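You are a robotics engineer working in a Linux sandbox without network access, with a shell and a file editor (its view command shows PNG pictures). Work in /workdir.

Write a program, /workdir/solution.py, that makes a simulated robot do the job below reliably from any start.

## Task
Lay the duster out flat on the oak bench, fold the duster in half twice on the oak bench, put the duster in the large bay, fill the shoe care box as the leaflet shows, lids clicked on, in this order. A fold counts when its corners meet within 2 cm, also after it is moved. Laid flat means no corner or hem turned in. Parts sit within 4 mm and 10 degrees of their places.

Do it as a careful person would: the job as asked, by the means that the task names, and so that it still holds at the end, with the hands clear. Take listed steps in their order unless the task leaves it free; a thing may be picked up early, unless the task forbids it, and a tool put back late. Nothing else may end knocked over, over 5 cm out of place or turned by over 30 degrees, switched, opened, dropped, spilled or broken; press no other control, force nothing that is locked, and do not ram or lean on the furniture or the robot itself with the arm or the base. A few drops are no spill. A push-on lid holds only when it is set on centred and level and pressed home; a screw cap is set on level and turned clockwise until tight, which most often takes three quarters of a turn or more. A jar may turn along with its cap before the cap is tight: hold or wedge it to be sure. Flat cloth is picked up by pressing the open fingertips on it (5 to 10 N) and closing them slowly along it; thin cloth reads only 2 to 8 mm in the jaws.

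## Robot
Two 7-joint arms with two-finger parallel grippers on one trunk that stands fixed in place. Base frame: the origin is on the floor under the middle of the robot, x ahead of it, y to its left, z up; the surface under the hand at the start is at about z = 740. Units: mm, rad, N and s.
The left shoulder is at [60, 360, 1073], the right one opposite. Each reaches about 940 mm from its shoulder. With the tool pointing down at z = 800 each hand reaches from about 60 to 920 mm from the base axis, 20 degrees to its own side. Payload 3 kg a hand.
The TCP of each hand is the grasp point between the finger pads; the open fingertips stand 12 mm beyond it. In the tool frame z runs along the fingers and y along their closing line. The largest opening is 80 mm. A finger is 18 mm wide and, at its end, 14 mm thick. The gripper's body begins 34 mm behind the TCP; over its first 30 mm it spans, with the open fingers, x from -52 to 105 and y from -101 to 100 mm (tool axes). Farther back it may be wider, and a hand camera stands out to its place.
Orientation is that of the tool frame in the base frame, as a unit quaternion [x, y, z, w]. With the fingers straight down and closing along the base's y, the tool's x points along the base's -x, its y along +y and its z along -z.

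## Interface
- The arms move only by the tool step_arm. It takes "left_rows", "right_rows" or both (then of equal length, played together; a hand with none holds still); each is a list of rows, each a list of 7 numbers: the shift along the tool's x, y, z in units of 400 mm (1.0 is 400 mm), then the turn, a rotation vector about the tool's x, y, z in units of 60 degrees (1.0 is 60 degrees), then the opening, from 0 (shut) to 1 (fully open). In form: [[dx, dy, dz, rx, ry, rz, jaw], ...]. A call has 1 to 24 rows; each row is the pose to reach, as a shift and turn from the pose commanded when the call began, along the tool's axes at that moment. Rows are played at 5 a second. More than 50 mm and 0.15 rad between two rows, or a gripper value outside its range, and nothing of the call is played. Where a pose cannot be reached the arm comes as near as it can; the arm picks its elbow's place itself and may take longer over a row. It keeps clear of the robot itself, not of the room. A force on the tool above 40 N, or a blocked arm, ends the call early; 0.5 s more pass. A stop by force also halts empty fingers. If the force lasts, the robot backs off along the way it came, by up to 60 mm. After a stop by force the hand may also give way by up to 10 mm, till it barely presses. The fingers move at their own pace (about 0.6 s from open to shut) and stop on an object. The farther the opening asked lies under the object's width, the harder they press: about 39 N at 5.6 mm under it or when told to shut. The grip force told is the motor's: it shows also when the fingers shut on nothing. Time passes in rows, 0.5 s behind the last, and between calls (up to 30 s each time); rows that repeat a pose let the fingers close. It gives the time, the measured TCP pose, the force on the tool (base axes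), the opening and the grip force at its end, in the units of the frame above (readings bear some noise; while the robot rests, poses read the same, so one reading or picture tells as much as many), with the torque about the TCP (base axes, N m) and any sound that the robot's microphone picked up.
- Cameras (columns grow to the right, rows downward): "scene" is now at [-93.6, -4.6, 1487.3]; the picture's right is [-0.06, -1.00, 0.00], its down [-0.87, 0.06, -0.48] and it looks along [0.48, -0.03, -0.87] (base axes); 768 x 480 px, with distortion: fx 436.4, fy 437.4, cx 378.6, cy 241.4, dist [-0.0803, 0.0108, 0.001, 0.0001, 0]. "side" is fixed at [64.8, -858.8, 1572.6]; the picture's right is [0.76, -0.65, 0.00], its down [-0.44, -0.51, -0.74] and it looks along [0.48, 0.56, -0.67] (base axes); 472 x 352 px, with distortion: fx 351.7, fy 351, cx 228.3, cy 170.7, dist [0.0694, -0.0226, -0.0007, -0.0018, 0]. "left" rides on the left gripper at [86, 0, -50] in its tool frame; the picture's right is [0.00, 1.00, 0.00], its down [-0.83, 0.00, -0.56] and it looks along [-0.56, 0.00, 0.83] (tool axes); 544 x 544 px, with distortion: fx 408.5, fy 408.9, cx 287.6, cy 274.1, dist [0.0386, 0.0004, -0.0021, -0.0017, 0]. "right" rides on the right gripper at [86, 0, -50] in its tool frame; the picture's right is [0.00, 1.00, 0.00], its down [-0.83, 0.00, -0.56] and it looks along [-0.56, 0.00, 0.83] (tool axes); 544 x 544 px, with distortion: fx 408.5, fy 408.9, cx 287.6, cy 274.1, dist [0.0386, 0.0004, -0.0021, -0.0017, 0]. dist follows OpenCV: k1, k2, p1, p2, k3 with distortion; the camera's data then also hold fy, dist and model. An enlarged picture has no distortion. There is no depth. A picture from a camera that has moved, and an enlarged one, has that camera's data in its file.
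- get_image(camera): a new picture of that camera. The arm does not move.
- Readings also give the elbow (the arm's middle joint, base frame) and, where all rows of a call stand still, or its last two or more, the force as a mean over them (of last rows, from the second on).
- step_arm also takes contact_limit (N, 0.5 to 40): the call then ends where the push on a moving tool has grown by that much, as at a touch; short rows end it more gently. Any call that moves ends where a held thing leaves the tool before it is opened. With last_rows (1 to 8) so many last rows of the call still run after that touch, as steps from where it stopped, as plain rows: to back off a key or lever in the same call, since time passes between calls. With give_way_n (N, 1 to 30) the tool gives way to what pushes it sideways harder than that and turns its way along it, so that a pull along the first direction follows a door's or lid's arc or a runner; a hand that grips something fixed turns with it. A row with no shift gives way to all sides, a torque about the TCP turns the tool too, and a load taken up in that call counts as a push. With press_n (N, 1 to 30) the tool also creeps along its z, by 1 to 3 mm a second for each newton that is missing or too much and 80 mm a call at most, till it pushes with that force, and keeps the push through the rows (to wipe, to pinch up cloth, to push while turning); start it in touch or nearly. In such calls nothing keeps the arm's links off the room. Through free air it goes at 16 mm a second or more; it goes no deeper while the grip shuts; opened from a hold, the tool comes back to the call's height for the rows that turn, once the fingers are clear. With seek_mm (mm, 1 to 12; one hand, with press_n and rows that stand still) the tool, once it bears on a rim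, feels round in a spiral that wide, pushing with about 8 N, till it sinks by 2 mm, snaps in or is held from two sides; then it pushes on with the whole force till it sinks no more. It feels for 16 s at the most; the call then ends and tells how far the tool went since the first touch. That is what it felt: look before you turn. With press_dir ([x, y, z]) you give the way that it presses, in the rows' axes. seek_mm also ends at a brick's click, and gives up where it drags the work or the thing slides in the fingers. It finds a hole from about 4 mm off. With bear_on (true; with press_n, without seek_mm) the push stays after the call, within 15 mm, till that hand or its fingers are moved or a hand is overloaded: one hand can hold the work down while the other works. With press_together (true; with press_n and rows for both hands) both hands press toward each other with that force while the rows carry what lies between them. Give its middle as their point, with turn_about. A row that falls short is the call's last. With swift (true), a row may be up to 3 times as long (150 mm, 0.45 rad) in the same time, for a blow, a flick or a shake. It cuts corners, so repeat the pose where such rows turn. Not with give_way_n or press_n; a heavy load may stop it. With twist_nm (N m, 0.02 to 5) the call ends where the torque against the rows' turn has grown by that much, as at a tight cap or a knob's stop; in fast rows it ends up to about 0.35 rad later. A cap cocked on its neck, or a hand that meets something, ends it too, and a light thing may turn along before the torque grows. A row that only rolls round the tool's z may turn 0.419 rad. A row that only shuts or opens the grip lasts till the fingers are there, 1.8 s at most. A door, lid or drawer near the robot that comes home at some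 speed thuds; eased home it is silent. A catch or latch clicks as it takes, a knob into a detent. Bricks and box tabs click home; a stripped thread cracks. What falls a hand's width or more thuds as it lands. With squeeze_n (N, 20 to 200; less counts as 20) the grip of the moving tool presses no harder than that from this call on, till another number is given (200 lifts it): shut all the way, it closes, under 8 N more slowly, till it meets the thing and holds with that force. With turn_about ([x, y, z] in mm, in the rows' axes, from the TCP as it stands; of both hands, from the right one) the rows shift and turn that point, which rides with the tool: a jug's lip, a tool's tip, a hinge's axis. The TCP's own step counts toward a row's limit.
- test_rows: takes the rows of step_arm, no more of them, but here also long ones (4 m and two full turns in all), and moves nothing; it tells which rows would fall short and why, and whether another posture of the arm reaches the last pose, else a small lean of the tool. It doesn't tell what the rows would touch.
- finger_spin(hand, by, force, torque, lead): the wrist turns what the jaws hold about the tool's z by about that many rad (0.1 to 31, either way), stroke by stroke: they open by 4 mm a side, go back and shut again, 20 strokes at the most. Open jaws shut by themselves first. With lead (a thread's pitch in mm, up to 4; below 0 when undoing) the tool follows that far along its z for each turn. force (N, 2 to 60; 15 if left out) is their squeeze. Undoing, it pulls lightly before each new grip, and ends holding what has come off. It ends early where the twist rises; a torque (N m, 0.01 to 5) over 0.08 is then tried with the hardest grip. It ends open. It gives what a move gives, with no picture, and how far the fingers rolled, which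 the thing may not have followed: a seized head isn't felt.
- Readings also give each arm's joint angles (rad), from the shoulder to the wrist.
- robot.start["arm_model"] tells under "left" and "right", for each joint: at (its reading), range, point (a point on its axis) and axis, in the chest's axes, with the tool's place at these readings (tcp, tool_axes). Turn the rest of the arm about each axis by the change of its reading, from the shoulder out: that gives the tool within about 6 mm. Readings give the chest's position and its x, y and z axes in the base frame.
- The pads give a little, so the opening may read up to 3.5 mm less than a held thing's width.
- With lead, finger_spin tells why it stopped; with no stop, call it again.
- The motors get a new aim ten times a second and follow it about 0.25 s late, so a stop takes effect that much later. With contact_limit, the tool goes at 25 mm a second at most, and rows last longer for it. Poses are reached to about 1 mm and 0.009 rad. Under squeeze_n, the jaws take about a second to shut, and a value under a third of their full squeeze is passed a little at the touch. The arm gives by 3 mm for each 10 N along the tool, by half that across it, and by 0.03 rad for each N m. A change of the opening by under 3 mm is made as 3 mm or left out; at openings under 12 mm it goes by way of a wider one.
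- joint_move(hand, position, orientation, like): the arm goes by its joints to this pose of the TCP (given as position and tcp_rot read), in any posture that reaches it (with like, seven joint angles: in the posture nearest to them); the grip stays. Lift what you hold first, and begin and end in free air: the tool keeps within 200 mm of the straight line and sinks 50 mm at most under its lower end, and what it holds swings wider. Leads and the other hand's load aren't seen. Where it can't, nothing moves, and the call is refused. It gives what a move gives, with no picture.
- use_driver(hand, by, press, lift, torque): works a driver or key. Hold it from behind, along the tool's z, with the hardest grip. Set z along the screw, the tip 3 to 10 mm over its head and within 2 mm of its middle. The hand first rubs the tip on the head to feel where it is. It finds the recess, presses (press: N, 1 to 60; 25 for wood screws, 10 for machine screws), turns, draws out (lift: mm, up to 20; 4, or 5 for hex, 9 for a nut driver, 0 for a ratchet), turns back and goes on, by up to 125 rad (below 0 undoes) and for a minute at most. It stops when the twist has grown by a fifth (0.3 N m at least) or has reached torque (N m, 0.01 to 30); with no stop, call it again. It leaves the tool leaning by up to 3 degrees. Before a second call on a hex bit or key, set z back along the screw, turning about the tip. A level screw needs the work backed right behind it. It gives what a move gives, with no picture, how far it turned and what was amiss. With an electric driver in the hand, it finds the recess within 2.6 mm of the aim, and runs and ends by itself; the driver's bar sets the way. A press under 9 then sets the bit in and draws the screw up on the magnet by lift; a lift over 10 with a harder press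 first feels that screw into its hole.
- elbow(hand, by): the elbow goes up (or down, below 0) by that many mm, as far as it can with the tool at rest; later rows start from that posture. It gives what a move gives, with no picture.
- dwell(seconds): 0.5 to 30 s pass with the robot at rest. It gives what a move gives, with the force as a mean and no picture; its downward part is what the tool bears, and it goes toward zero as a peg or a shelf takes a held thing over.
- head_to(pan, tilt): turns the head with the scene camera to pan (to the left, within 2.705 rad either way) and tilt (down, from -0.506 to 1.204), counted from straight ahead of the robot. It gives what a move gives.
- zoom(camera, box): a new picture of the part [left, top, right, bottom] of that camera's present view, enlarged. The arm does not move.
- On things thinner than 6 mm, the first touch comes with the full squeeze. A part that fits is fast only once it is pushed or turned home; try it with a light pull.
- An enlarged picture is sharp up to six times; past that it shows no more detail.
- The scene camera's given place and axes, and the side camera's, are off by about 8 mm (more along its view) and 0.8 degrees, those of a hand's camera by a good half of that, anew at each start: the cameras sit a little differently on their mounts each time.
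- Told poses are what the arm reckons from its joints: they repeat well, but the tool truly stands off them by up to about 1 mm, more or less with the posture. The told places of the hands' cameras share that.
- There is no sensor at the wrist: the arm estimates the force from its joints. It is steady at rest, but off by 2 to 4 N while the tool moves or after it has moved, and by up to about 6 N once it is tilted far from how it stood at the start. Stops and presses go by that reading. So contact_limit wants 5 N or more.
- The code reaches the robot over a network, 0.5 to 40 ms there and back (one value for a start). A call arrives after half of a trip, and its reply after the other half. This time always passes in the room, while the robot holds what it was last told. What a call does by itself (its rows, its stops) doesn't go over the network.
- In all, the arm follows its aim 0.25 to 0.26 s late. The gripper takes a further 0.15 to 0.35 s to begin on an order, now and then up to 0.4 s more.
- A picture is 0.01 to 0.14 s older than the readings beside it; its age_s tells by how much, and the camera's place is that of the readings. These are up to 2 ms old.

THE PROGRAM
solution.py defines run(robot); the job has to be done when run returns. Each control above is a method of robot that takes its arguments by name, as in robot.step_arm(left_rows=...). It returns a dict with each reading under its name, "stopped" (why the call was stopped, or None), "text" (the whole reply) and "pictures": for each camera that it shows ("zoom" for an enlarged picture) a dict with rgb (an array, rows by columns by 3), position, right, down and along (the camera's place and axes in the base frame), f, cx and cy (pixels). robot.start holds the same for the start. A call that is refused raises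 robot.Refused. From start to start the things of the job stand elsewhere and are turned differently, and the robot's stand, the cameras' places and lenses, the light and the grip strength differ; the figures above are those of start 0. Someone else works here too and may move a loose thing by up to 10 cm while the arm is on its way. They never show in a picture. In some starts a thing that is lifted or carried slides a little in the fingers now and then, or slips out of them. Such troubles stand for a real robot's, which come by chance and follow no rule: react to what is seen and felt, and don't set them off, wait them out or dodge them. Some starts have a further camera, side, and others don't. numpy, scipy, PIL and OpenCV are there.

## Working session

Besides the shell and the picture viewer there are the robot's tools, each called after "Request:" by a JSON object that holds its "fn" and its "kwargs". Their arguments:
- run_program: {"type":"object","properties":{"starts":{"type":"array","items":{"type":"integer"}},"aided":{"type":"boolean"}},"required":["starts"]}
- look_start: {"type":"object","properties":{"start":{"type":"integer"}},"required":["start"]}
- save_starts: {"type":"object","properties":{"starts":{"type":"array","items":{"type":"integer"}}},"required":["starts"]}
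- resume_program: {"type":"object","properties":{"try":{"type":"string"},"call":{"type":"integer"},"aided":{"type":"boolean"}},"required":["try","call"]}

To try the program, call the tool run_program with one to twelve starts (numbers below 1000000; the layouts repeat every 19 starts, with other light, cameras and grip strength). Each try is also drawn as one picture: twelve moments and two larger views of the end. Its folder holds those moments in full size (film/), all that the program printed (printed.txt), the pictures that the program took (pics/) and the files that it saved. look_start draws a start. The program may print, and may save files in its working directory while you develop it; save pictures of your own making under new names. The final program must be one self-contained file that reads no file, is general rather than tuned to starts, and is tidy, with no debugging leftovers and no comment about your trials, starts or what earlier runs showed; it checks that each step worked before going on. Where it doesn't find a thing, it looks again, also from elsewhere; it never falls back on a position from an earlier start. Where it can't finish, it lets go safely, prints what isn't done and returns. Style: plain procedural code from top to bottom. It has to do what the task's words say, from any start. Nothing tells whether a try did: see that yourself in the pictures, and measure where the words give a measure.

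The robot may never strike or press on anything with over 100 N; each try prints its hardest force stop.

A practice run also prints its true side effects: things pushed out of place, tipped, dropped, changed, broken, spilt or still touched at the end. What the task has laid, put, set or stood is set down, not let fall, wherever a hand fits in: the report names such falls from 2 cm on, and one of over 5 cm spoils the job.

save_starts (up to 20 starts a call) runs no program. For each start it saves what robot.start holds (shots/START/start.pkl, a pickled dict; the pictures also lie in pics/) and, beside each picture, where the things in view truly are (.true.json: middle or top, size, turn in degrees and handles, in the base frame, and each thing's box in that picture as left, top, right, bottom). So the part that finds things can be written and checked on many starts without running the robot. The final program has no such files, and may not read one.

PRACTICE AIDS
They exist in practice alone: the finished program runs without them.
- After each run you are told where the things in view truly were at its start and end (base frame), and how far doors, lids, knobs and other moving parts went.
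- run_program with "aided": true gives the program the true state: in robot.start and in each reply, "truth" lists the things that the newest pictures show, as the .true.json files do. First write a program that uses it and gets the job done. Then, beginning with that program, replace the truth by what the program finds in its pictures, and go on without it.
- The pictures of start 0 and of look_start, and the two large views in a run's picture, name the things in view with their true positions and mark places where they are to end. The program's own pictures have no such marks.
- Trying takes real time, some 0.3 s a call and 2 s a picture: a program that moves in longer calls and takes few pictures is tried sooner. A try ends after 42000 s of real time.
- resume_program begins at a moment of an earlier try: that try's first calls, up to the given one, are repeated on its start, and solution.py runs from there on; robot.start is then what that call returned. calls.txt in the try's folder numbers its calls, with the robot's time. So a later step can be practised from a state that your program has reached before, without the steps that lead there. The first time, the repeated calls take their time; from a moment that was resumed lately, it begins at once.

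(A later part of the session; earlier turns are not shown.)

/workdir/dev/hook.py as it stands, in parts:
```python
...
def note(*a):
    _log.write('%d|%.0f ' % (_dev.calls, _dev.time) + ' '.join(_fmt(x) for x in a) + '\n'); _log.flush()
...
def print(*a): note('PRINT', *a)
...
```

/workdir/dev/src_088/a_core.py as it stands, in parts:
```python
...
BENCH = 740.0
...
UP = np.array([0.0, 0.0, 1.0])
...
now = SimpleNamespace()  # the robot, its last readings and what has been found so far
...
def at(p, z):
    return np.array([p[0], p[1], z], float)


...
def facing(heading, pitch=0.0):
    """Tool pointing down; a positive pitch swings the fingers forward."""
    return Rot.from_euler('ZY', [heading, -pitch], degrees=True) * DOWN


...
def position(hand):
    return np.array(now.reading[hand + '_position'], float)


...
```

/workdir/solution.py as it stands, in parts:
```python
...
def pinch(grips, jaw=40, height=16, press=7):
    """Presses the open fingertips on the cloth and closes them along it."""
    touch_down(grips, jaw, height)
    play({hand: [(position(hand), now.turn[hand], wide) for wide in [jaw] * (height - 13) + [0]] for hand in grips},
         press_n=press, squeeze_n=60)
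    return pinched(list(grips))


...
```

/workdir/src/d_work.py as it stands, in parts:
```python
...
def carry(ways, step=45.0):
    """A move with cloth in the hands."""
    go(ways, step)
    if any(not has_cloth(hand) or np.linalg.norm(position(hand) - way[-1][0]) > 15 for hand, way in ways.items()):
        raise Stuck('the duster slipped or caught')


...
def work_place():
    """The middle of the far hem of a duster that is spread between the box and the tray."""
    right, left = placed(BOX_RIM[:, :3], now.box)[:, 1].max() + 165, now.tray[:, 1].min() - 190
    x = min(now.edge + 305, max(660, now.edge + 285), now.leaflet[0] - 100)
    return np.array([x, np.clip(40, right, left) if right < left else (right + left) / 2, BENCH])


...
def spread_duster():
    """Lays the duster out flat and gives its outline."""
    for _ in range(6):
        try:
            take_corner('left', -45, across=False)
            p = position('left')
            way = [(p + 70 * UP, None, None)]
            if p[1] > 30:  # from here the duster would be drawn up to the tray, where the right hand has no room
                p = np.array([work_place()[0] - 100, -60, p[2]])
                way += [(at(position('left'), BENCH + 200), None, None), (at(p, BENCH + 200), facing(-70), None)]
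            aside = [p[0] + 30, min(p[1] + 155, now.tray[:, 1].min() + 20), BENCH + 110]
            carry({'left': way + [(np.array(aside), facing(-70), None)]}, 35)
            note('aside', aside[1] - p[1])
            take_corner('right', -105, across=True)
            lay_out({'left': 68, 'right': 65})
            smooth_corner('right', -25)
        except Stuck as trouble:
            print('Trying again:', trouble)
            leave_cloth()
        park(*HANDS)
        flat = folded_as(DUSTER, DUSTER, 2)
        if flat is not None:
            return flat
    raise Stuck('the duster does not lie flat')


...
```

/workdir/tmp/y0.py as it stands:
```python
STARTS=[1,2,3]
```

View /workdir/tmp/m2.png

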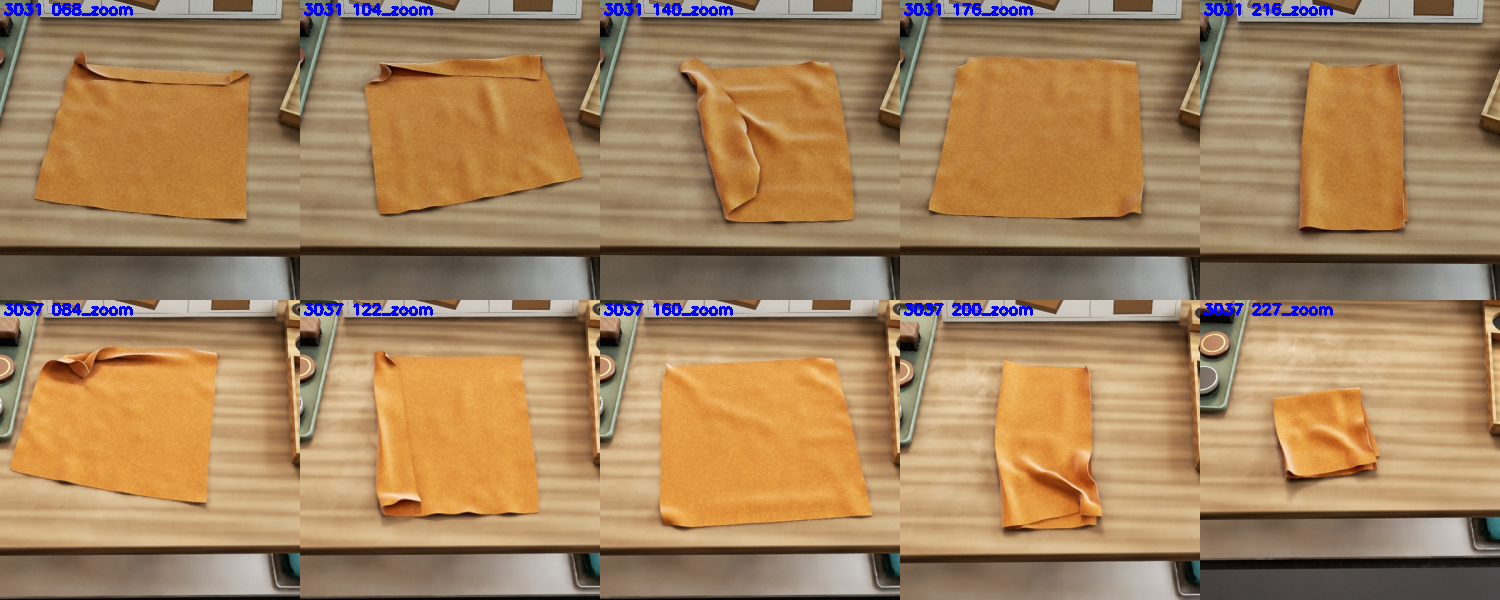

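```bash
cd /workdir && python3 - <<'E'
p='/workdir/src/d_work.py'; s=open(p).read()
a=s.index("            p = position('left')\n            way = [(p + 70"); b=s.index("            carry({'left': way +")
s=s[:a]+"""            p, tray = position('left'), now.tray[:, 1].min()
            way = [(p + 70 * UP, None, None)]
            if p[1] > tray - 170:  # beside the tray the right hand would have no room
                way.append((at(p, BENCH + 200), None, None))
                p = work_place() - [100, 80, 0]
                way.append((at(p, BENCH + 200), facing(-70), None))
            aside = [p[0] + 30, min(p[1] + 155, tray + 20), BENCH + 110]
"""+s[b:]
open(p,'w').write(s)
E
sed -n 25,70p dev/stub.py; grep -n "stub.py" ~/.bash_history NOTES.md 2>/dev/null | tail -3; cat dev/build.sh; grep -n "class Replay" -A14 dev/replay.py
```

```text
        real_find = g['find_part']; state = []
        def fp(name, taken):
            n = g['now']
            if name[0] in ('tin', 'lid') and abs(g['from_box'](n.parts[name][:3])[1]) < 135 and not state:
                state.append(1); p = n.parts.pop(name); n.parts['48 ' + name[0], name[1]] = np.r_[p[:2], 773, n.box[3] + 90]; n.seen_from['48 ' + name[0], name[1]] = n.view['at']
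        g['find_part'] = fp
    if os.environ.get('TUCK'):
        real_stow = g['stow_duster']; g['stow_duster'] = lambda p: real_stow(p) and False
        seq = [np.array([-125, 66, 11.]), np.array([-127, 62, 11.]), np.array([-127, 57, 11.])]; real_loose = g['loose_corner']
        g['loose_corner'] = lambda pic, box: (real_loose(pic, box), seq.pop(0))[1]
        real_pick = g['pick']; once = []
        def pk(hand, name, *a):
            n = g['now']
            if name == ('dauber', 'black') and hand == 'right' and not once:
                once.append(1); del n.parts[name]
                n.parts['fallen dauber', 'black'] = np.r_[g['placed']([-15, 86, 38], n.box)[0], n.box[3] + 180]; return None
            if name[0] == 'fallen dauber' and g['floor_at'](n.parts[name]) > 5: return None
            return real_pick(hand, name, *a)
        g['pick'] = pk; g['find_part'] = lambda name, taken: None
    g['holds'] = lambda hand, kind: g['now'].jaw[hand] == 0 and not bad()
    rep = m.rep; m.rep = lambda *a: dict(rep(*a), text='snap' if g['now'].jaw['right'] == 0 and m.st['right_position'][2] < 780 and len(g['now'].stowed) in (3, 4, 5) and not bad() else '')
    g['run'](m); print(start, 'ok', round(m.st['time'], 1), g['_dev'].calls)
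    print(''.join(l[:200].rstrip('\n') + '\n' for l in open('log.txt').readlines()[-int(os.environ.get('N', 12)):]))
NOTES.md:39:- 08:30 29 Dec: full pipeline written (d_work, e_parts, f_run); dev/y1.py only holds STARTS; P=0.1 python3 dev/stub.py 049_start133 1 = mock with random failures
#!/bin/bash
# usage: dev/build.sh [extra experiment file]
cd /workdir; cat src/[a-z]_*.py dev/hook.py $@ > solution.py; python3 -m py_compile solution.py && echo built
5:class Replay(Mock):
6-    def __init__(s, d):
7-        Mock.__init__(s, int(d.split('start')[1]) % 19); s.i = 0
8-        s.files = [f for f in sorted(glob.glob(f'/workdir/runs/{d}/pics/*.png')) if not os.path.basename(f).startswith('000')]
9-        s.meta = [json.load(open(f[:-4] + '.json')) for f in s.files]
10-    def give(s, kind):
11-        ks = [k for k, f in enumerate(s.files) if f.endswith('_' + kind + '.png')]; later = [k for k in ks if k >= s.i]
12-        if kind in ('left', 'right'):
13-            p = np.array(s.st[kind + '_position']) + Rot.from_quat(s.st[kind + '_tcp_rot']).apply([86, 0, -50])
14-            dist = lambda k: np.linalg.norm(np.array(s.meta[k]['position']) - p)
15-            near = [k for k in later[:3] if dist(k) < 50]
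16-            k = near[0] if near else min(ks, key=dist)
17-            if near: s.i = k
18-        else: k = later[0] if later else ks[-1]; s.i = k + 1
19-        return {'stopped': None, 'text': '', 'truth': s.truth, 'pictures': {kind: dict(s.meta[k], rgb=cv2.imread(s.files[k])[:, :, ::-1].copy())}}
```

```bash
cd /workdir && cat > tmp/force_branch.py <<'E'
_take = take_corner
def take_corner(hand, way, across):
    if hand == 'left':
        pinch({'left': (np.array([560.0, now.tray[:, 1].min() - 140, BENCH]), facing(-135))}); note('FORCED'); return
    note('left at', position('left'), 'tray', now.tray[:, 1].min(), 'work', work_place())
    try: _take(hand, way, across)
    except Stuck: pinch({'right': (position('left') - [100, 150, 0], facing(20))})
E
dev/build.sh tmp/y0.py tmp/force_branch.py && (N=3 timeout 250 python3 dev/stub.py 083_start553 1 2>&1 | tail -8; grep -a "FORCED\|left at\|aside" /tmp/mockrun/log.txt | head); python3 dev/strip.py; cp solution.py dev/clean_089.py; rm -rf dev/src_089; cp -r src dev/src_089; diff dev/clean_087.py solution.py | head -30; grep -n "note(\|_dev\|tuck" solution.py; python3 -c "
import importlib.util as u; s=u.spec_from_file_location('s','/workdir/solution.py'); m=u.module_from_spec(s); s.loader.exec_module(m); print('imports', m.run)"
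```

```text
built
1 ok 513.8 417
408|506 bay OPEN 0.27 [[604,-27,757],[549,26,741],[464,79,741],[502,-36,746]] [-134.6,150.4] [10.7,221.3]
417|514 PRINT All done.
417|514 END real 34.8

30|23 FORCED
31|28 aside 155.0
31|28 left at [581.0,115.0,850.0] tray 250.0 work [651.0,40.0,740.0]
undefined set()
unused top ['run'] set()
lines 1758 longest 130 over 130: 0
382a383
> STEM = 13  # what a dauber's stem reads in the jaws
1093c1094
<     for _ in range(4):
---
>     for _ in range(6):
1096,1098c1097,1104
<             p = position('left')
<             aside = [p[0] + 30, min(p[1] + 155, now.tray[:, 1].min() + 20), BENCH + 110]
<             carry({'left': [(p + 70 * UP, None, None), (np.array(aside), facing(-70), None)]}, 35)
---
>             p, tray = position('left'), now.tray[:, 1].min()
>             way = [(p + 70 * UP, None, None)]
>             if p[1] > tray - 170:  # beside the tray the right hand would have no room
>                 way.append((at(p, BENCH + 200), None, None))
>                 p = work_place() - [100, 80, 0]
>                 way.append((at(p, BENCH + 200), facing(-70), None))
>             aside = [p[0] + 30, min(p[1] + 155, tray + 20), BENCH + 110]
>             carry({'left': way + [(np.array(aside), facing(-70), None)]}, 35)
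1452c1458,1459
<     return now.jaw[hand] == 0 and abs(opening(hand) - PARTS[kind].width) < 3.5
---
>     widths = [PARTS[kind].width] + [STEM] * (kind == 'fallen dauber')
>     return now.jaw[hand] == 0 and any(abs(opening(hand) - width) < 3.5 for width in widths)
1541a1549,1556
> def take_stem(hand, name):
>     """Grasps a dauber that has fallen into the box by its stem, just above the wall on which that rests."""
>     pose, jaw = now.parts[name], PARTS[name[0]].jaw
>     p = at(pose[:3] - 55 * unit(pose[3]), BENCH + 44.5)
>     hover(hand, p, leaned(hand, p, facing(wrap(pose[3], heading_of(hand), 180))), jaw)
26:class Stuck(Exception):
182:        raise Stuck('a hand ran into something')
187:            raise Stuck('the %s hand does not get where it should' % hand)
568:    raise Stuck('the box is not in sight')
602:        raise Stuck('the tray is not in sight')
615:        raise Stuck("the bench's edge is not in sight")
631:        raise Stuck('the leaflet is not in sight')
668:            raise Stuck('the %s camera does not show enough to be calibrated' % hand)
676:        raise Stuck('not every %s is in sight' % kind)
687:        raise Stuck('not every tin and lid is in sight')
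743:        raise Stuck('the box is not in sight')
927:    raise Stuck('the duster is not in sight')
963:        raise Stuck('the duster slipped or caught')
980:        raise Stuck('something is in the way of the fingers')
1061:    raise Stuck('no corner of the duster could be picked up')
1108:        except Stuck as trouble:
1115:    raise Stuck('the duster does not lie flat')
1148:        except Stuck as trouble:
1153:    raise Stuck("the duster's hem could not be picked up")
1187:        raise Stuck('the first fold is not even')
1211:            raise Stuck('the first fold has come apart')
1252:        raise Stuck("the duster's middle could not be picked up")
1297:        except Stuck as trouble:
1308:        raise Stuck('the duster does not lie folded in four')
1379:    raise Stuck('the duster does not go into the bay')
1711:        except Stuck as trouble:
1719:    raise Stuck('the %s %s does not go into its place' % name[::-1])
1729:        except Stuck as trouble:
1754:    except (Stuck, robot.Refused) as trouble:
imports <function run at 0x7f895dd636a0>
```

```bash
cd /workdir; cmp solution.py dev/clean_089.py && ls runs | grep -c "start40[01][0-9]$"
```

```text
0
```

Request:
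{"fn": "run_program", "kwargs": {"starts": [2027,4000,4001,4002,4003,4004,4005,4006,4007,4008,4009,4010], "aided": false}}

```text
start 2027: the program ran to its end; ended at 757 s after 505 calls; force stops 1, the hardest at 40 N; side effects: none; picture: runs/089_start2027/film.png
truly, at the start (base frame, mm): duster middle [489.0, -38.0, 758.0], its own corners [[554.0, -127.0, 757.0], [499.0, -74.0, 741.0], [414.0, -21.0, 741.0], [452.0, -136.0, 746.0]], 27% lying open; oak bench top [695.0, -62.0, 740.0], turned -90.0 degrees; large bay top [545.0, -414.0, 748.0], turned -86.0 degrees; shoe care box middle [607.0, -409.0, 758.0], turned -86.0 degrees; polish tin middle [508.0, 211.0, 755.0], turned -93.0 degrees; polish tin middle [515.0, 360.0, 755.0], turned -93.0 degrees; polish tin middle [511.0, 285.0, 755.0], turned -93.0 degrees; polish dauber middle [727.0, 296.0, 790.0], turned -93.0 degrees; polish dauber middle [730.0, 356.0, 790.0], turned -93.0 degrees; shining brush middle [667.0, 238.0, 763.0], turned -93.0 degrees; polish lid middle [596.0, 282.0, 750.0], turned -93.0 degrees; polish lid middle [593.0, 207.0, 750.0], turned -93.0 degrees; polish lid middle [600.0, 357.0, 750.0], turned -93.0 degrees; polish tray middle [611.0, 281.0, 756.0], turned -93.0 degrees; shoe care leaflet middle [825.0, -62.0, 873.0], turned -90.0 degrees
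truly, at the end (base frame, mm): duster middle [548.0, -415.0, 752.0], its own corners [[474.0, -350.0, 749.0], [479.0, -349.0, 749.0], [476.0, -352.0, 752.0], [478.0, -348.0, 751.0]], 26% lying open; oak bench top [695.0, -62.0, 740.0], turned -90.0 degrees; large bay top [545.0, -414.0, 748.0], turned -86.0 degrees; shoe care box middle [608.0, -409.0, 758.0], turned -86.0 degrees; polish tin middle [676.0, -339.0, 758.0], turned -77.0 degrees; polish tin middle [679.0, -405.0, 758.0], turned -77.0 degrees; polish tin middle [685.0, -470.0, 758.0], turned -78.0 degrees; polish dauber middle [735.0, -316.0, 793.0], turned 100.0 degrees; polish dauber middle [748.0, -482.0, 793.0], turned -92.0 degrees; shining brush middle [743.0, -399.0, 766.0], turned -85.0 degrees; polish lid middle [676.0, -339.0, 767.0], turned -73.0 degrees; polish lid middle [679.0, -405.0, 767.0], turned -78.0 degrees; polish lid middle [685.0, -470.0, 767.0], turned -82.0 degrees; polish tray middle [611.0, 281.0, 756.0], turned -93.0 degrees; yellow t-shirt middle [792.0, 549.0, 772.0], its own corners (two of the hem, then the upper outer ends) [[871.0, 553.0, 741.0], [799.0, 545.0, 741.0], [743.0, 647.0, 741.0], [847.0, 472.0, 741.0]], the middle of its top edge [708.0, 571.0, 745.0], 20% lying open
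All done.

start 4000: the program ran to its end; ended at 701 s after 461 calls; force stops 0; side effects: none; picture: runs/089_start4000/film.png
truly, at the start (base frame, mm): duster middle [489.0, 62.0, 758.0], its own corners [[554.0, -27.0, 757.0], [499.0, 26.0, 741.0], [414.0, 79.0, 741.0], [452.0, -36.0, 746.0]], 27% lying open; oak bench top [695.0, 38.0, 740.0], turned -90.0 degrees; large bay top [557.0, -281.0, 748.0], turned -112.0 degrees; shoe care box middle [615.0, -304.0, 758.0], turned -112.0 degrees; polish tin middle [539.0, 320.0, 755.0], turned -92.0 degrees; polish tin middle [545.0, 470.0, 755.0], turned -92.0 degrees; polish tin middle [542.0, 395.0, 755.0], turned -92.0 degrees; polish dauber middle [758.0, 407.0, 790.0], turned -92.0 degrees; polish dauber middle [760.0, 467.0, 790.0], turned -92.0 degrees; shining brush middle [699.0, 349.0, 763.0], turned -92.0 degrees; polish lid middle [627.0, 392.0, 750.0], turned -92.0 degrees; polish lid middle [624.0, 317.0, 750.0], turned -92.0 degrees; polish lid middle [630.0, 467.0, 750.0], turned -92.0 degrees; polish tray middle [642.0, 391.0, 756.0], turned -92.0 degrees; shoe care leaflet middle [825.0, 38.0, 873.0], turned -90.0 degrees
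truly, at the end (base frame, mm): duster middle [558.0, -285.0, 752.0], its own corners [[517.0, -195.0, 750.0], [521.0, -197.0, 749.0], [520.0, -196.0, 753.0], [522.0, -195.0, 753.0]], 26% lying open; oak bench top [695.0, 38.0, 740.0], turned -90.0 degrees; large bay top [558.0, -282.0, 748.0], turned -112.0 degrees; shoe care box middle [615.0, -305.0, 758.0], turned -112.0 degrees; polish tin middle [708.0, -271.0, 758.0], turned -104.0 degrees; polish tin middle [684.0, -332.0, 758.0], turned -102.0 degrees; polish tin middle [658.0, -394.0, 758.0], turned -103.0 degrees; polish dauber middle [771.0, -279.0, 793.0], turned -77.0 degrees; polish dauber middle [709.0, -432.0, 793.0], turned -92.0 degrees; shining brush middle [742.0, -355.0, 766.0], turned -112.0 degrees; polish lid middle [708.0, -271.0, 767.0], turned -98.0 degrees; polish lid middle [684.0, -332.0, 767.0], turned -103.0 degrees; polish lid middle [658.0, -394.0, 767.0], turned -103.0 degrees; polish tray middle [642.0, 392.0, 756.0], turned -92.0 degrees
All done.

start 4001: the program ran to its end; ended at 759 s after 499 calls; force stops 1, the hardest at 40 N; side effects: none; picture: runs/089_start4001/film.png
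truly, at the start (base frame, mm): duster middle [439.0, -88.0, 758.0], its own corners [[504.0, -177.0, 757.0], [449.0, -124.0, 741.0], [364.0, -71.0, 741.0], [402.0, -186.0, 746.0]], 27% lying open; oak bench top [645.0, -112.0, 740.0], turned -90.0 degrees; large bay top [478.0, -354.0, 748.0], turned -117.0 degrees; shoe care box middle [534.0, -382.0, 758.0], turned -117.0 degrees; polish tin middle [478.0, 170.0, 755.0], turned -87.0 degrees; polish tin middle [470.0, 319.0, 755.0], turned -87.0 degrees; polish tin middle [474.0, 245.0, 755.0], turned -87.0 degrees; polish dauber middle [688.0, 276.0, 790.0], turned -87.0 degrees; polish dauber middle [685.0, 336.0, 790.0], turned -87.0 degrees; shining brush middle [634.0, 213.0, 763.0], turned -87.0 degrees; polish lid middle [559.0, 249.0, 750.0], turned -87.0 degrees; polish lid middle [563.0, 174.0, 750.0], turned -87.0 degrees; polish lid middle [555.0, 324.0, 750.0], turned -87.0 degrees; polish tray middle [574.0, 250.0, 756.0], turned -87.0 degrees; shoe care leaflet middle [775.0, -112.0, 873.0], turned -90.0 degrees; yellow t-shirt middle [742.0, 499.0, 772.0], its own corners (two of the hem, then the upper outer ends) [[821.0, 503.0, 741.0], [749.0, 495.0, 741.0], [693.0, 598.0, 741.0], [797.0, 422.0, 741.0]], the middle of its top edge [658.0, 522.0, 745.0], 20% lying open
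truly, at the end (base frame, mm): duster middle [482.0, -352.0, 752.0], its own corners [[459.0, -251.0, 751.0], [455.0, -262.0, 749.0], [453.0, -263.0, 754.0], [465.0, -254.0, 752.0]], 27% lying open; oak bench top [645.0, -112.0, 740.0], turned -90.0 degrees; large bay top [479.0, -354.0, 748.0], turned -117.0 degrees; shoe care box middle [534.0, -382.0, 758.0], turned -117.0 degrees; polish tin middle [629.0, -356.0, 758.0], turned -116.0 degrees; polish tin middle [598.0, -414.0, 758.0], turned -99.0 degrees; polish tin middle [569.0, -474.0, 758.0], turned -95.0 degrees; polish dauber middle [692.0, -370.0, 793.0], turned 125.0 degrees; polish dauber middle [616.0, -517.0, 793.0], turned -86.0 degrees; shining brush middle [655.0, -443.0, 766.0], turned -117.0 degrees; polish lid middle [629.0, -356.0, 767.0], turned -103.0 degrees; polish lid middle [598.0, -414.0, 767.0], turned -103.0 degrees; polish lid middle [569.0, -474.0, 767.0], turned -103.0 degrees; polish tray middle [573.0, 250.0, 756.0], turned -87.0 degrees; yellow t-shirt middle [742.0, 499.0, 772.0], its own corners (two of the hem, then the upper outer ends) [[821.0, 503.0, 741.0], [749.0, 495.0, 741.0], [693.0, 598.0, 741.0], [797.0, 422.0, 741.0]], the middle of its top edge [658.0, 522.0, 745.0], 20% lying open; shoe care leaflet middle [775.0, -112.0, 873.0], turned -90.0 degrees
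All done.

start 4002: the program ran to its end; ended at 716 s after 471 calls; force stops 2, the hardest at 40 N; side effects: none; picture: runs/089_start4002/film.png
truly, at the start (base frame, mm): duster middle [439.0, -138.0, 758.0], its own corners [[504.0, -227.0, 757.0], [449.0, -174.0, 741.0], [364.0, -121.0, 741.0], [402.0, -236.0, 746.0]], 27% lying open; oak bench top [645.0, -162.0, 740.0], turned -90.0 degrees; large bay top [458.0, -450.0, 748.0], turned -115.0 degrees; shoe care box middle [515.0, -475.0, 758.0], turned -115.0 degrees; polish tin middle [458.0, 122.0, 755.0], turned -94.0 degrees; polish tin middle [469.0, 272.0, 755.0], turned -94.0 degrees; polish tin middle [464.0, 197.0, 755.0], turned -94.0 degrees; polish dauber middle [680.0, 201.0, 790.0], turned -94.0 degrees; polish dauber middle [684.0, 261.0, 790.0], turned -94.0 degrees; shining brush middle [618.0, 145.0, 763.0], turned -94.0 degrees; polish lid middle [549.0, 190.0, 750.0], turned -94.0 degrees; polish lid middle [543.0, 116.0, 750.0], turned -94.0 degrees; polish lid middle [554.0, 265.0, 750.0], turned -94.0 degrees; polish tray middle [563.0, 189.0, 756.0], turned -94.0 degrees; shoe care leaflet middle [788.0, -174.0, 873.0], turned -92.0 degrees; yellow t-shirt middle [742.0, 449.0, 772.0], its own corners (two of the hem, then the upper outer ends) [[821.0, 453.0, 741.0], [749.0, 445.0, 741.0], [693.0, 548.0, 741.0], [797.0, 372.0, 741.0]], the middle of its top edge [658.0, 472.0, 745.0], 20% lying open
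truly, at the end (base frame, mm): duster middle [462.0, -444.0, 752.0], its own corners [[432.0, -349.0, 750.0], [436.0, -354.0, 749.0], [424.0, -353.0, 753.0], [437.0, -349.0, 752.0]], 27% lying open; oak bench top [645.0, -162.0, 740.0], turned -90.0 degrees; large bay top [457.0, -449.0, 748.0], turned -115.0 degrees; shoe care box middle [514.0, -475.0, 758.0], turned -115.0 degrees; polish tin middle [606.0, -445.0, 758.0], turned -110.0 degrees; polish tin middle [579.0, -505.0, 758.0], turned -108.0 degrees; polish tin middle [553.0, -564.0, 758.0], turned -109.0 degrees; polish dauber middle [671.0, -456.0, 793.0], turned -91.0 degrees; polish dauber middle [601.0, -605.0, 793.0], turned -94.0 degrees; shining brush middle [637.0, -530.0, 766.0], turned -114.0 degrees; polish lid middle [606.0, -445.0, 767.0], turned -112.0 degrees; polish lid middle [579.0, -505.0, 767.0], turned -112.0 degrees; polish lid middle [553.0, -564.0, 767.0], turned -110.0 degrees; yellow t-shirt middle [742.0, 449.0, 772.0], its own corners (two of the hem, then the upper outer ends) [[821.0, 453.0, 741.0], [749.0, 445.0, 741.0], [693.0, 548.0, 741.0], [797.0, 372.0, 741.0]], the middle of its top edge [658.0, 472.0, 745.0], 20% lying open; polish tray middle [564.0, 189.0, 756.0], turned -94.0 degrees; shoe care leaflet middle [788.0, -174.0, 873.0], turned -92.0 degrees
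Trying again: the right hand does not get where it should
All done.

start 4003: the program ran to its end; ended at 724 s after 481 calls; force stops 0; side effects: none; picture: runs/089_start4003/film.png
truly, at the start (base frame, mm): duster middle [489.0, -38.0, 758.0], its own corners [[554.0, -127.0, 757.0], [499.0, -74.0, 741.0], [414.0, -21.0, 741.0], [452.0, -136.0, 746.0]], 27% lying open; oak bench top [695.0, -62.0, 740.0], turned -90.0 degrees; large bay top [545.0, -414.0, 748.0], turned -86.0 degrees; shoe care box middle [607.0, -409.0, 758.0], turned -86.0 degrees; polish tin middle [508.0, 211.0, 755.0], turned -93.0 degrees; polish tin middle [515.0, 360.0, 755.0], turned -93.0 degrees; polish tin middle [511.0, 285.0, 755.0], turned -93.0 degrees; polish dauber middle [727.0, 296.0, 790.0], turned -93.0 degrees; polish dauber middle [730.0, 356.0, 790.0], turned -93.0 degrees; shining brush middle [667.0, 238.0, 763.0], turned -93.0 degrees; polish lid middle [596.0, 282.0, 750.0], turned -93.0 degrees; polish lid middle [593.0, 207.0, 750.0], turned -93.0 degrees; polish lid middle [600.0, 357.0, 750.0], turned -93.0 degrees; polish tray middle [611.0, 281.0, 756.0], turned -93.0 degrees; shoe care leaflet middle [825.0, -62.0, 873.0], turned -90.0 degrees
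truly, at the end (base frame, mm): duster middle [543.0, -421.0, 752.0], its own corners [[468.0, -357.0, 749.0], [497.0, -357.0, 749.0], [471.0, -355.0, 751.0], [473.0, -354.0, 751.0]], 26% lying open; oak bench top [695.0, -62.0, 740.0], turned -90.0 degrees; large bay top [544.0, -417.0, 748.0], turned -86.0 degrees; shoe care box middle [606.0, -413.0, 758.0], turned -86.0 degrees; polish tin middle [674.0, -342.0, 758.0], turned -68.0 degrees; polish tin middle [677.0, -409.0, 758.0], turned -78.0 degrees; polish tin middle [684.0, -474.0, 758.0], turned -79.0 degrees; polish dauber middle [734.0, -321.0, 793.0], turned -88.0 degrees; polish dauber middle [746.0, -487.0, 793.0], turned -92.0 degrees; shining brush middle [741.0, -404.0, 766.0], turned -86.0 degrees; polish lid middle [674.0, -342.0, 767.0], turned -78.0 degrees; polish lid middle [677.0, -409.0, 767.0], turned -83.0 degrees; polish lid middle [684.0, -474.0, 767.0], turned -78.0 degrees; polish tray middle [611.0, 281.0, 756.0], turned -93.0 degrees; yellow t-shirt middle [792.0, 549.0, 772.0], its own corners (two of the hem, then the upper outer ends) [[871.0, 553.0, 741.0], [799.0, 545.0, 741.0], [743.0, 647.0, 741.0], [847.0, 472.0, 741.0]], the middle of its top edge [708.0, 571.0, 745.0], 20% lying open
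All done.

start 4004: the program ran to its end; ended at 697 s after 463 calls; force stops 1, the hardest at 40 N; side effects: none; picture: runs/089_start4004/film.png
truly, at the start (base frame, mm): duster middle [439.0, -38.0, 758.0], its own corners [[504.0, -127.0, 757.0], [449.0, -74.0, 741.0], [364.0, -21.0, 741.0], [402.0, -136.0, 746.0]], 27% lying open; oak bench top [645.0, -62.0, 740.0], turned -90.0 degrees; large bay top [498.0, -388.0, 748.0], turned -91.0 degrees; shoe care box middle [560.0, -390.0, 758.0], turned -91.0 degrees; polish tin middle [480.0, 231.0, 755.0], turned -94.0 degrees; polish tin middle [490.0, 380.0, 755.0], turned -94.0 degrees; polish tin middle [485.0, 306.0, 755.0], turned -94.0 degrees; polish dauber middle [701.0, 311.0, 790.0], turned -94.0 degrees; polish dauber middle [705.0, 371.0, 790.0], turned -94.0 degrees; shining brush middle [640.0, 255.0, 763.0], turned -94.0 degrees; polish lid middle [570.0, 300.0, 750.0], turned -94.0 degrees; polish lid middle [565.0, 225.0, 750.0], turned -94.0 degrees; polish lid middle [575.0, 375.0, 750.0], turned -94.0 degrees; shoe care leaflet middle [775.0, -62.0, 873.0], turned -90.0 degrees; polish tray middle [585.0, 299.0, 756.0], turned -94.0 degrees
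truly, at the end (base frame, mm): duster middle [502.0, -394.0, 752.0], its own corners [[436.0, -322.0, 750.0], [440.0, -320.0, 749.0], [437.0, -320.0, 754.0], [438.0, -319.0, 752.0]], 26% lying open; oak bench top [645.0, -62.0, 740.0], turned -90.0 degrees; large bay top [498.0, -388.0, 748.0], turned -91.0 degrees; shoe care box middle [560.0, -390.0, 758.0], turned -91.0 degrees; polish tin middle [635.0, -326.0, 758.0], turned -84.0 degrees; polish tin middle [632.0, -392.0, 758.0], turned -87.0 degrees; polish tin middle [631.0, -458.0, 758.0], turned -84.0 degrees; polish dauber middle [696.0, -310.0, 793.0], turned -94.0 degrees; polish dauber middle [693.0, -476.0, 793.0], turned -93.0 degrees; shining brush middle [695.0, -393.0, 766.0], turned -91.0 degrees; polish lid middle [635.0, -326.0, 767.0], turned -84.0 degrees; polish lid middle [632.0, -392.0, 767.0], turned -88.0 degrees; polish lid middle [631.0, -458.0, 767.0], turned -84.0 degrees; polish tray middle [585.0, 299.0, 756.0], turned -94.0 degrees; yellow t-shirt middle [742.0, 549.0, 772.0], its own corners (two of the hem, then the upper outer ends) [[821.0, 553.0, 741.0], [749.0, 545.0, 741.0], [693.0, 647.0, 741.0], [797.0, 472.0, 741.0]], the middle of its top edge [658.0, 571.0, 745.0], 20% lying open
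All done.

start 4005: the program ran to its end; ended at 718 s after 467 calls; force stops 0; side effects: none; picture: runs/089_start4005/film.png
truly, at the start (base frame, mm): duster middle [589.0, 12.0, 758.0], its own corners [[654.0, -77.0, 757.0], [599.0, -24.0, 741.0], [514.0, 29.0, 741.0], [552.0, -86.0, 746.0]], 27% lying open; oak bench top [795.0, -12.0, 740.0], turned -90.0 degrees; large bay top [605.0, -251.0, 748.0], turned -112.0 degrees; shoe care box middle [663.0, -274.0, 758.0], turned -112.0 degrees; polish tin middle [608.0, 294.0, 755.0], turned -98.0 degrees; polish tin middle [629.0, 443.0, 755.0], turned -98.0 degrees; polish tin middle [619.0, 369.0, 755.0], turned -98.0 degrees; polish dauber middle [835.0, 358.0, 790.0], turned -98.0 degrees; polish dauber middle [843.0, 418.0, 790.0], turned -98.0 degrees; shining brush middle [770.0, 307.0, 763.0], turned -98.0 degrees; polish lid middle [703.0, 357.0, 750.0], turned -98.0 degrees; polish lid middle [693.0, 282.0, 750.0], turned -98.0 degrees; polish lid middle [714.0, 431.0, 750.0], turned -98.0 degrees; polish tray middle [718.0, 355.0, 756.0], turned -98.0 degrees
truly, at the end (base frame, mm): duster middle [610.0, -257.0, 752.0], its own corners [[569.0, -168.0, 751.0], [572.0, -170.0, 749.0], [570.0, -169.0, 753.0], [574.0, -166.0, 753.0]], 27% lying open; oak bench top [795.0, -12.0, 740.0], turned -90.0 degrees; large bay top [608.0, -253.0, 748.0], turned -111.0 degrees; shoe care box middle [666.0, -275.0, 758.0], turned -111.0 degrees; polish tin middle [757.0, -239.0, 758.0], turned -104.0 degrees; polish tin middle [734.0, -301.0, 758.0], turned -104.0 degrees; polish tin middle [710.0, -362.0, 758.0], turned -109.0 degrees; polish dauber middle [821.0, -247.0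, 793.0], turned -116.0 degrees; polish dauber middle [762.0, -401.0, 793.0], turned -100.0 degrees; shining brush middle [791.0, -325.0, 766.0], turned -111.0 degrees; polish lid middle [757.0, -239.0, 767.0], turned -107.0 degrees; polish lid middle [734.0, -301.0, 767.0], turned -102.0 degrees; polish lid middle [710.0, -362.0, 767.0], turned -108.0 degrees; polish tray middle [718.0, 355.0, 756.0], turned -98.0 degrees
All done.

start 4006: the program ran to its end; ended at 768 s after 518 calls; force stops 0; side effects: none; picture: runs/089_start4006/film.png
truly, at the start (base frame, mm): duster middle [439.0, -38.0, 758.0], its own corners [[504.0, -127.0, 757.0], [449.0, -74.0, 741.0], [364.0, -21.0, 741.0], [402.0, -136.0, 746.0]], 27% lying open; oak bench top [645.0, -62.0, 740.0], turned -90.0 degrees; large bay top [457.0, -363.0, 748.0], turned -97.0 degrees; shoe care box middle [519.0, -371.0, 758.0], turned -97.0 degrees; polish tin middle [469.0, 218.0, 755.0], turned -94.0 degrees; polish tin middle [480.0, 368.0, 755.0], turned -94.0 degrees; polish tin middle [474.0, 293.0, 755.0], turned -94.0 degrees; polish dauber middle [690.0, 297.0, 790.0], turned -94.0 degrees; polish dauber middle [695.0, 357.0, 790.0], turned -94.0 degrees; shining brush middle [629.0, 241.0, 763.0], turned -94.0 degrees; polish lid middle [559.0, 287.0, 750.0], turned -94.0 degrees; polish lid middle [554.0, 212.0, 750.0], turned -94.0 degrees; polish lid middle [565.0, 361.0, 750.0], turned -94.0 degrees; polish tray middle [574.0, 285.0, 756.0], turned -94.0 degrees; shoe care leaflet middle [775.0, -62.0, 873.0], turned -90.0 degrees
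truly, at the end (base frame, mm): duster middle [461.0, -362.0, 752.0], its own corners [[401.0, -284.0, 750.0], [405.0, -283.0, 749.0], [404.0, -283.0, 752.0], [406.0, -283.0, 751.0]], 26% lying open; oak bench top [645.0, -62.0, 740.0], turned -90.0 degrees; large bay top [458.0, -362.0, 748.0], turned -97.0 degrees; shoe care box middle [520.0, -369.0, 758.0], turned -97.0 degrees; polish tin middle [599.0, -311.0, 758.0], turned -93.0 degrees; polish tin middle [593.0, -377.0, 758.0], turned -89.0 degrees; polish tin middle [585.0, -443.0, 758.0], turned -123.0 degrees; polish dauber middle [663.0, -302.0, 793.0], turned -94.0 degrees; polish dauber middle [644.0, -467.0, 793.0], turned -93.0 degrees; shining brush middle [652.0, -386.0, 766.0], turned -96.0 degrees; polish lid middle [599.0, -311.0, 767.0], turned -95.0 degrees; polish lid middle [593.0, -377.0, 767.0], turned -90.0 degrees; polish lid middle [585.0, -443.0, 767.0], turned -91.0 degrees; polish tray middle [574.0, 285.0, 756.0], turned -94.0 degrees; yellow t-shirt middle [742.0, 549.0, 772.0], its own corners (two of the hem, then the upper outer ends) [[821.0, 553.0, 741.0], [749.0, 545.0, 741.0], [693.0, 648.0, 741.0], [796.0, 472.0, 741.0]], the middle of its top edge [658.0, 572.0, 745.0], 20% lying open
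All done.

start 4007: the program ran to its end; ended at 866 s after 606 calls; force stops 1, the hardest at 40 N; side effects: none; picture: runs/089_start4007/film.png
truly, at the start (base frame, mm): duster middle [489.0, 12.0, 758.0], its own corners [[554.0, -77.0, 757.0], [499.0, -24.0, 741.0], [414.0, 29.0, 741.0], [452.0, -86.0, 746.0]], 27% lying open; oak bench top [695.0, -12.0, 740.0], turned -90.0 degrees; large bay top [531.0, -337.0, 748.0], turned -99.0 degrees; shoe care box middle [593.0, -347.0, 758.0], turned -99.0 degrees; polish tin middle [540.0, 257.0, 755.0], turned -82.0 degrees; polish tin middle [518.0, 406.0, 755.0], turned -82.0 degrees; polish tin middle [529.0, 331.0, 755.0], turned -82.0 degrees; polish dauber middle [739.0, 382.0, 790.0], turned -82.0 degrees; polish dauber middle [730.0, 442.0, 790.0], turned -82.0 degrees; shining brush middle [691.0, 315.0, 763.0], turned -82.0 degrees; polish lid middle [613.0, 344.0, 750.0], turned -82.0 degrees; polish lid middle [624.0, 269.0, 750.0], turned -82.0 degrees; polish lid middle [602.0, 418.0, 750.0], turned -82.0 degrees; polish tray middle [628.0, 346.0, 756.0], turned -82.0 degrees; shoe care leaflet middle [825.0, -12.0, 873.0], turned -90.0 degrees
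truly, at the end (base frame, mm): duster middle [534.0, -339.0, 752.0], its own corners [[477.0, -260.0, 750.0], [481.0, -260.0, 749.0], [477.0, -258.0, 753.0], [482.0, -257.0, 751.0]], 26% lying open; oak bench top [695.0, -12.0, 740.0], turned -90.0 degrees; large bay top [530.0, -337.0, 748.0], turned -99.0 degrees; shoe care box middle [592.0, -346.0, 758.0], turned -99.0 degrees; polish tin middle [674.0, -293.0, 758.0], turned -80.0 degrees; polish tin middle [663.0, -357.0, 758.0], turned -75.0 degrees; polish tin middle [654.0, -424.0, 758.0], turned -79.0 degrees; polish dauber middle [737.0, -285.0, 793.0], turned -55.0 degrees; polish dauber middle [712.0, -449.0, 793.0], turned -81.0 degrees; shining brush middle [724.0, -366.0, 766.0], turned -99.0 degrees; polish lid middle [674.0, -293.0, 767.0], turned -80.0 degrees; polish lid middle [663.0, -357.0, 767.0], turned -78.0 degrees; polish lid middle [654.0, -424.0, 767.0], turned -79.0 degrees; polish tray middle [628.0, 346.0, 756.0], turned -82.0 degrees
All done.

start 4008: the program ran to its end; ended at 558 s after 352 calls; force stops 6, the hardest at 54 N; side effects: none; picture: runs/089_start4008/film.png
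truly, at the start (base frame, mm): duster middle [489.0, 62.0, 758.0], its own corners [[554.0, -27.0, 757.0], [499.0, 26.0, 741.0], [414.0, 79.0, 741.0], [452.0, -36.0, 746.0]], 27% lying open; oak bench top [695.0, 38.0, 740.0], turned -90.0 degrees; large bay top [502.0, -258.0, 748.0], turned -100.0 degrees; shoe care box middle [563.0, -268.0, 758.0], turned -100.0 degrees; polish tin middle [516.0, 358.0, 755.0], turned -99.0 degrees; polish tin middle [541.0, 506.0, 755.0], turned -99.0 degrees; polish tin middle [529.0, 432.0, 755.0], turned -99.0 degrees; polish dauber middle [744.0, 416.0, 790.0], turned -99.0 degrees; polish dauber middle [754.0, 476.0, 790.0], turned -99.0 degrees; shining brush middle [678.0, 367.0, 763.0], turned -99.0 degrees; polish lid middle [612.0, 418.0, 750.0], turned -99.0 degrees; polish lid middle [600.0, 344.0, 750.0], turned -99.0 degrees; polish lid middle [625.0, 492.0, 750.0], turned -99.0 degrees; polish tray middle [627.0, 416.0, 756.0], turned -99.0 degrees; shoe care leaflet middle [825.0, 38.0, 873.0], turned -90.0 degrees
truly, at the end (base frame, mm): duster middle [508.0, 49.0, 760.0], its own corners [[443.0, -29.0, 741.0], [453.0, 30.0, 755.0], [565.0, 20.0, 746.0], [475.0, 123.0, 741.0]], 21% lying open; oak bench top [695.0, 38.0, 740.0], turned -90.0 degrees; large bay top [502.0, -258.0, 748.0], turned -100.0 degrees; shoe care box middle [563.0, -268.0, 758.0], turned -100.0 degrees; polish tin middle [516.0, 358.0, 755.0], turned -99.0 degrees; polish tin middle [541.0, 506.0, 755.0], turned -99.0 degrees; polish tin middle [529.0, 432.0, 755.0], turned -99.0 degrees; polish dauber middle [744.0, 416.0, 790.0], turned -99.0 degrees; polish dauber middle [754.0, 476.0, 790.0], turned -99.0 degrees; shining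 brush middle [678.0, 367.0, 763.0], turned -99.0 degrees; polish lid middle [612.0, 418.0, 750.0], turned -99.0 degrees; polish lid middle [600.0, 344.0, 750.0], turned -99.0 degrees; polish lid middle [625.0, 492.0, 750.0], turned -99.0 degrees; polish tray middle [627.0, 416.0, 756.0], turned -99.0 degrees
Trying again: the duster does not lie folded in four
Trying again: the right hand does not get where it should
Trying again: the duster slipped or caught
Trying again: the duster slipped or caught
Trying again: the right hand does not get where it should
Trying again: the right hand does not get where it should
Trying again: the duster slipped or caught
Stopped: the duster does not lie flat
Not done: folding it, putting it in the bay, the black tin, the brown tin, the cream tin, the black lid, the brown lid, the cream lid, the brown brush, the cream dauber, the black dauber

start 4009: the program ran to its end; ended at 670 s after 458 calls; force stops 0; side effects: none; picture: runs/089_start4009/film.png
truly, at the start (base frame, mm): duster middle [439.0, -38.0, 758.0], its own corners [[504.0, -127.0, 757.0], [449.0, -74.0, 741.0], [364.0, -21.0, 741.0], [402.0, -136.0, 746.0]], 27% lying open; oak bench top [645.0, -62.0, 740.0], turned -90.0 degrees; large bay top [488.0, -406.0, 748.0], turned -96.0 degrees; shoe care box middle [550.0, -412.0, 758.0], turned -96.0 degrees; polish tin middle [471.0, 247.0, 755.0], turned -94.0 degrees; polish tin middle [482.0, 397.0, 755.0], turned -94.0 degrees; polish tin middle [476.0, 322.0, 755.0], turned -94.0 degrees; polish dauber middle [692.0, 326.0, 790.0], turned -94.0 degrees; polish dauber middle [697.0, 386.0, 790.0], turned -94.0 degrees; shining brush middle [631.0, 270.0, 763.0], turned -94.0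 degrees; polish lid middle [561.0, 316.0, 750.0], turned -94.0 degrees; polish lid middle [555.0, 241.0, 750.0], turned -94.0 degrees; polish lid middle [567.0, 390.0, 750.0], turned -94.0 degrees; shoe care leaflet middle [775.0, -62.0, 873.0], turned -90.0 degrees; polish tray middle [576.0, 315.0, 756.0], turned -94.0 degrees
truly, at the end (base frame, mm): duster middle [492.0, -406.0, 752.0], its own corners [[429.0, -331.0, 751.0], [434.0, -330.0, 749.0], [433.0, -332.0, 754.0], [435.0, -330.0, 754.0]], 26% lying open; oak bench top [645.0, -62.0, 740.0], turned -90.0 degrees; large bay top [488.0, -407.0, 748.0], turned -95.0 degrees; shoe care box middle [550.0, -413.0, 758.0], turned -95.0 degrees; polish tin middle [629.0, -355.0, 758.0], turned -88.0 degrees; polish tin middle [621.0, -420.0, 758.0], turned -89.0 degrees; polish tin middle [615.0, -486.0, 758.0], turned -90.0 degrees; polish dauber middle [691.0, -342.0, 793.0], turned -84.0 degrees; polish dauber middle [676.0, -509.0, 793.0], turned -94.0 degrees; shining brush middle [685.0, -425.0, 766.0], turned -96.0 degrees; polish lid middle [629.0, -355.0, 767.0], turned -88.0 degrees; polish lid middle [621.0, -420.0, 767.0], turned -93.0 degrees; polish lid middle [615.0, -486.0, 767.0], turned -93.0 degrees; polish tray middle [576.0, 315.0, 756.0], turned -94.0 degrees; yellow t-shirt middle [742.0, 549.0, 772.0], its own corners (two of the hem, then the upper outer ends) [[821.0, 553.0, 741.0], [749.0, 545.0, 741.0], [693.0, 648.0, 741.0], [796.0, 472.0, 741.0]], the middle of its top edge [658.0, 572.0, 745.0], 20% lying open
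All done.

start 4010: the program ran to its end; ended at 827 s after 544 calls; force stops 0; side effects: none; picture: runs/089_start4010/film.png
truly, at the start (base frame, mm): duster middle [539.0, -138.0, 758.0], its own corners [[604.0, -227.0, 757.0], [549.0, -174.0, 741.0], [464.0, -121.0, 741.0], [502.0, -236.0, 746.0]], 27% lying open; oak bench top [745.0, -162.0, 740.0], turned -90.0 degrees; large bay top [546.0, -499.0, 748.0], turned -82.0 degrees; shoe care box middle [608.0, -490.0, 758.0], turned -82.0 degrees; polish tin middle [563.0, 116.0, 755.0], turned -91.0 degrees; polish tin middle [564.0, 266.0, 755.0], turned -91.0 degrees; polish tin middle [564.0, 191.0, 755.0], turned -91.0 degrees; polish dauber middle [779.0, 209.0, 790.0], turned -91.0 degrees; polish dauber middle [779.0, 269.0, 790.0], turned -91.0 degrees; shining brush middle [721.0, 149.0, 763.0], turned -91.0 degrees; polish lid middle [649.0, 190.0, 750.0], turned -91.0 degrees; polish lid middle [648.0, 115.0, 750.0], turned -91.0 degrees; polish lid middle [649.0, 265.0, 750.0], turned -91.0 degrees; polish tray middle [664.0, 190.0, 756.0], turned -91.0 degrees; shoe care leaflet middle [884.0, -172.0, 873.0], turned -92.0 degrees
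truly, at the end (base frame, mm): duster middle [547.0, -496.0, 752.0], its own corners [[469.0, -414.0, 753.0], [465.0, -429.0, 749.0], [473.0, -455.0, 752.0], [481.0, -436.0, 752.0]], 29% lying open; oak bench top [745.0, -162.0, 740.0], turned -90.0 degrees; large bay top [547.0, -499.0, 748.0], turned -82.0 degrees; shoe care box middle [609.0, -490.0, 758.0], turned -82.0 degrees; polish tin middle [672.0, -415.0, 758.0], turned -76.0 degrees; polish tin middle [681.0, -480.0, 758.0], turned -74.0 degrees; polish tin middle [691.0, -546.0, 758.0], turned -72.0 degrees; polish dauber middle [729.0, -388.0, 793.0], turned -107.0 degrees; polish dauber middle [753.0, -553.0, 793.0], turned -108.0 degrees; shining brush middle [742.0, -471.0, 766.0], turned -81.0 degrees; polish lid middle [672.0, -415.0, 767.0], turned -71.0 degrees; polish lid middle [681.0, -480.0, 767.0], turned -73.0 degrees; polish lid middle [691.0, -546.0, 767.0], turned -69.0 degrees; polish tray middle [663.0, 189.0, 756.0], turned -91.0 degrees
All done.
```

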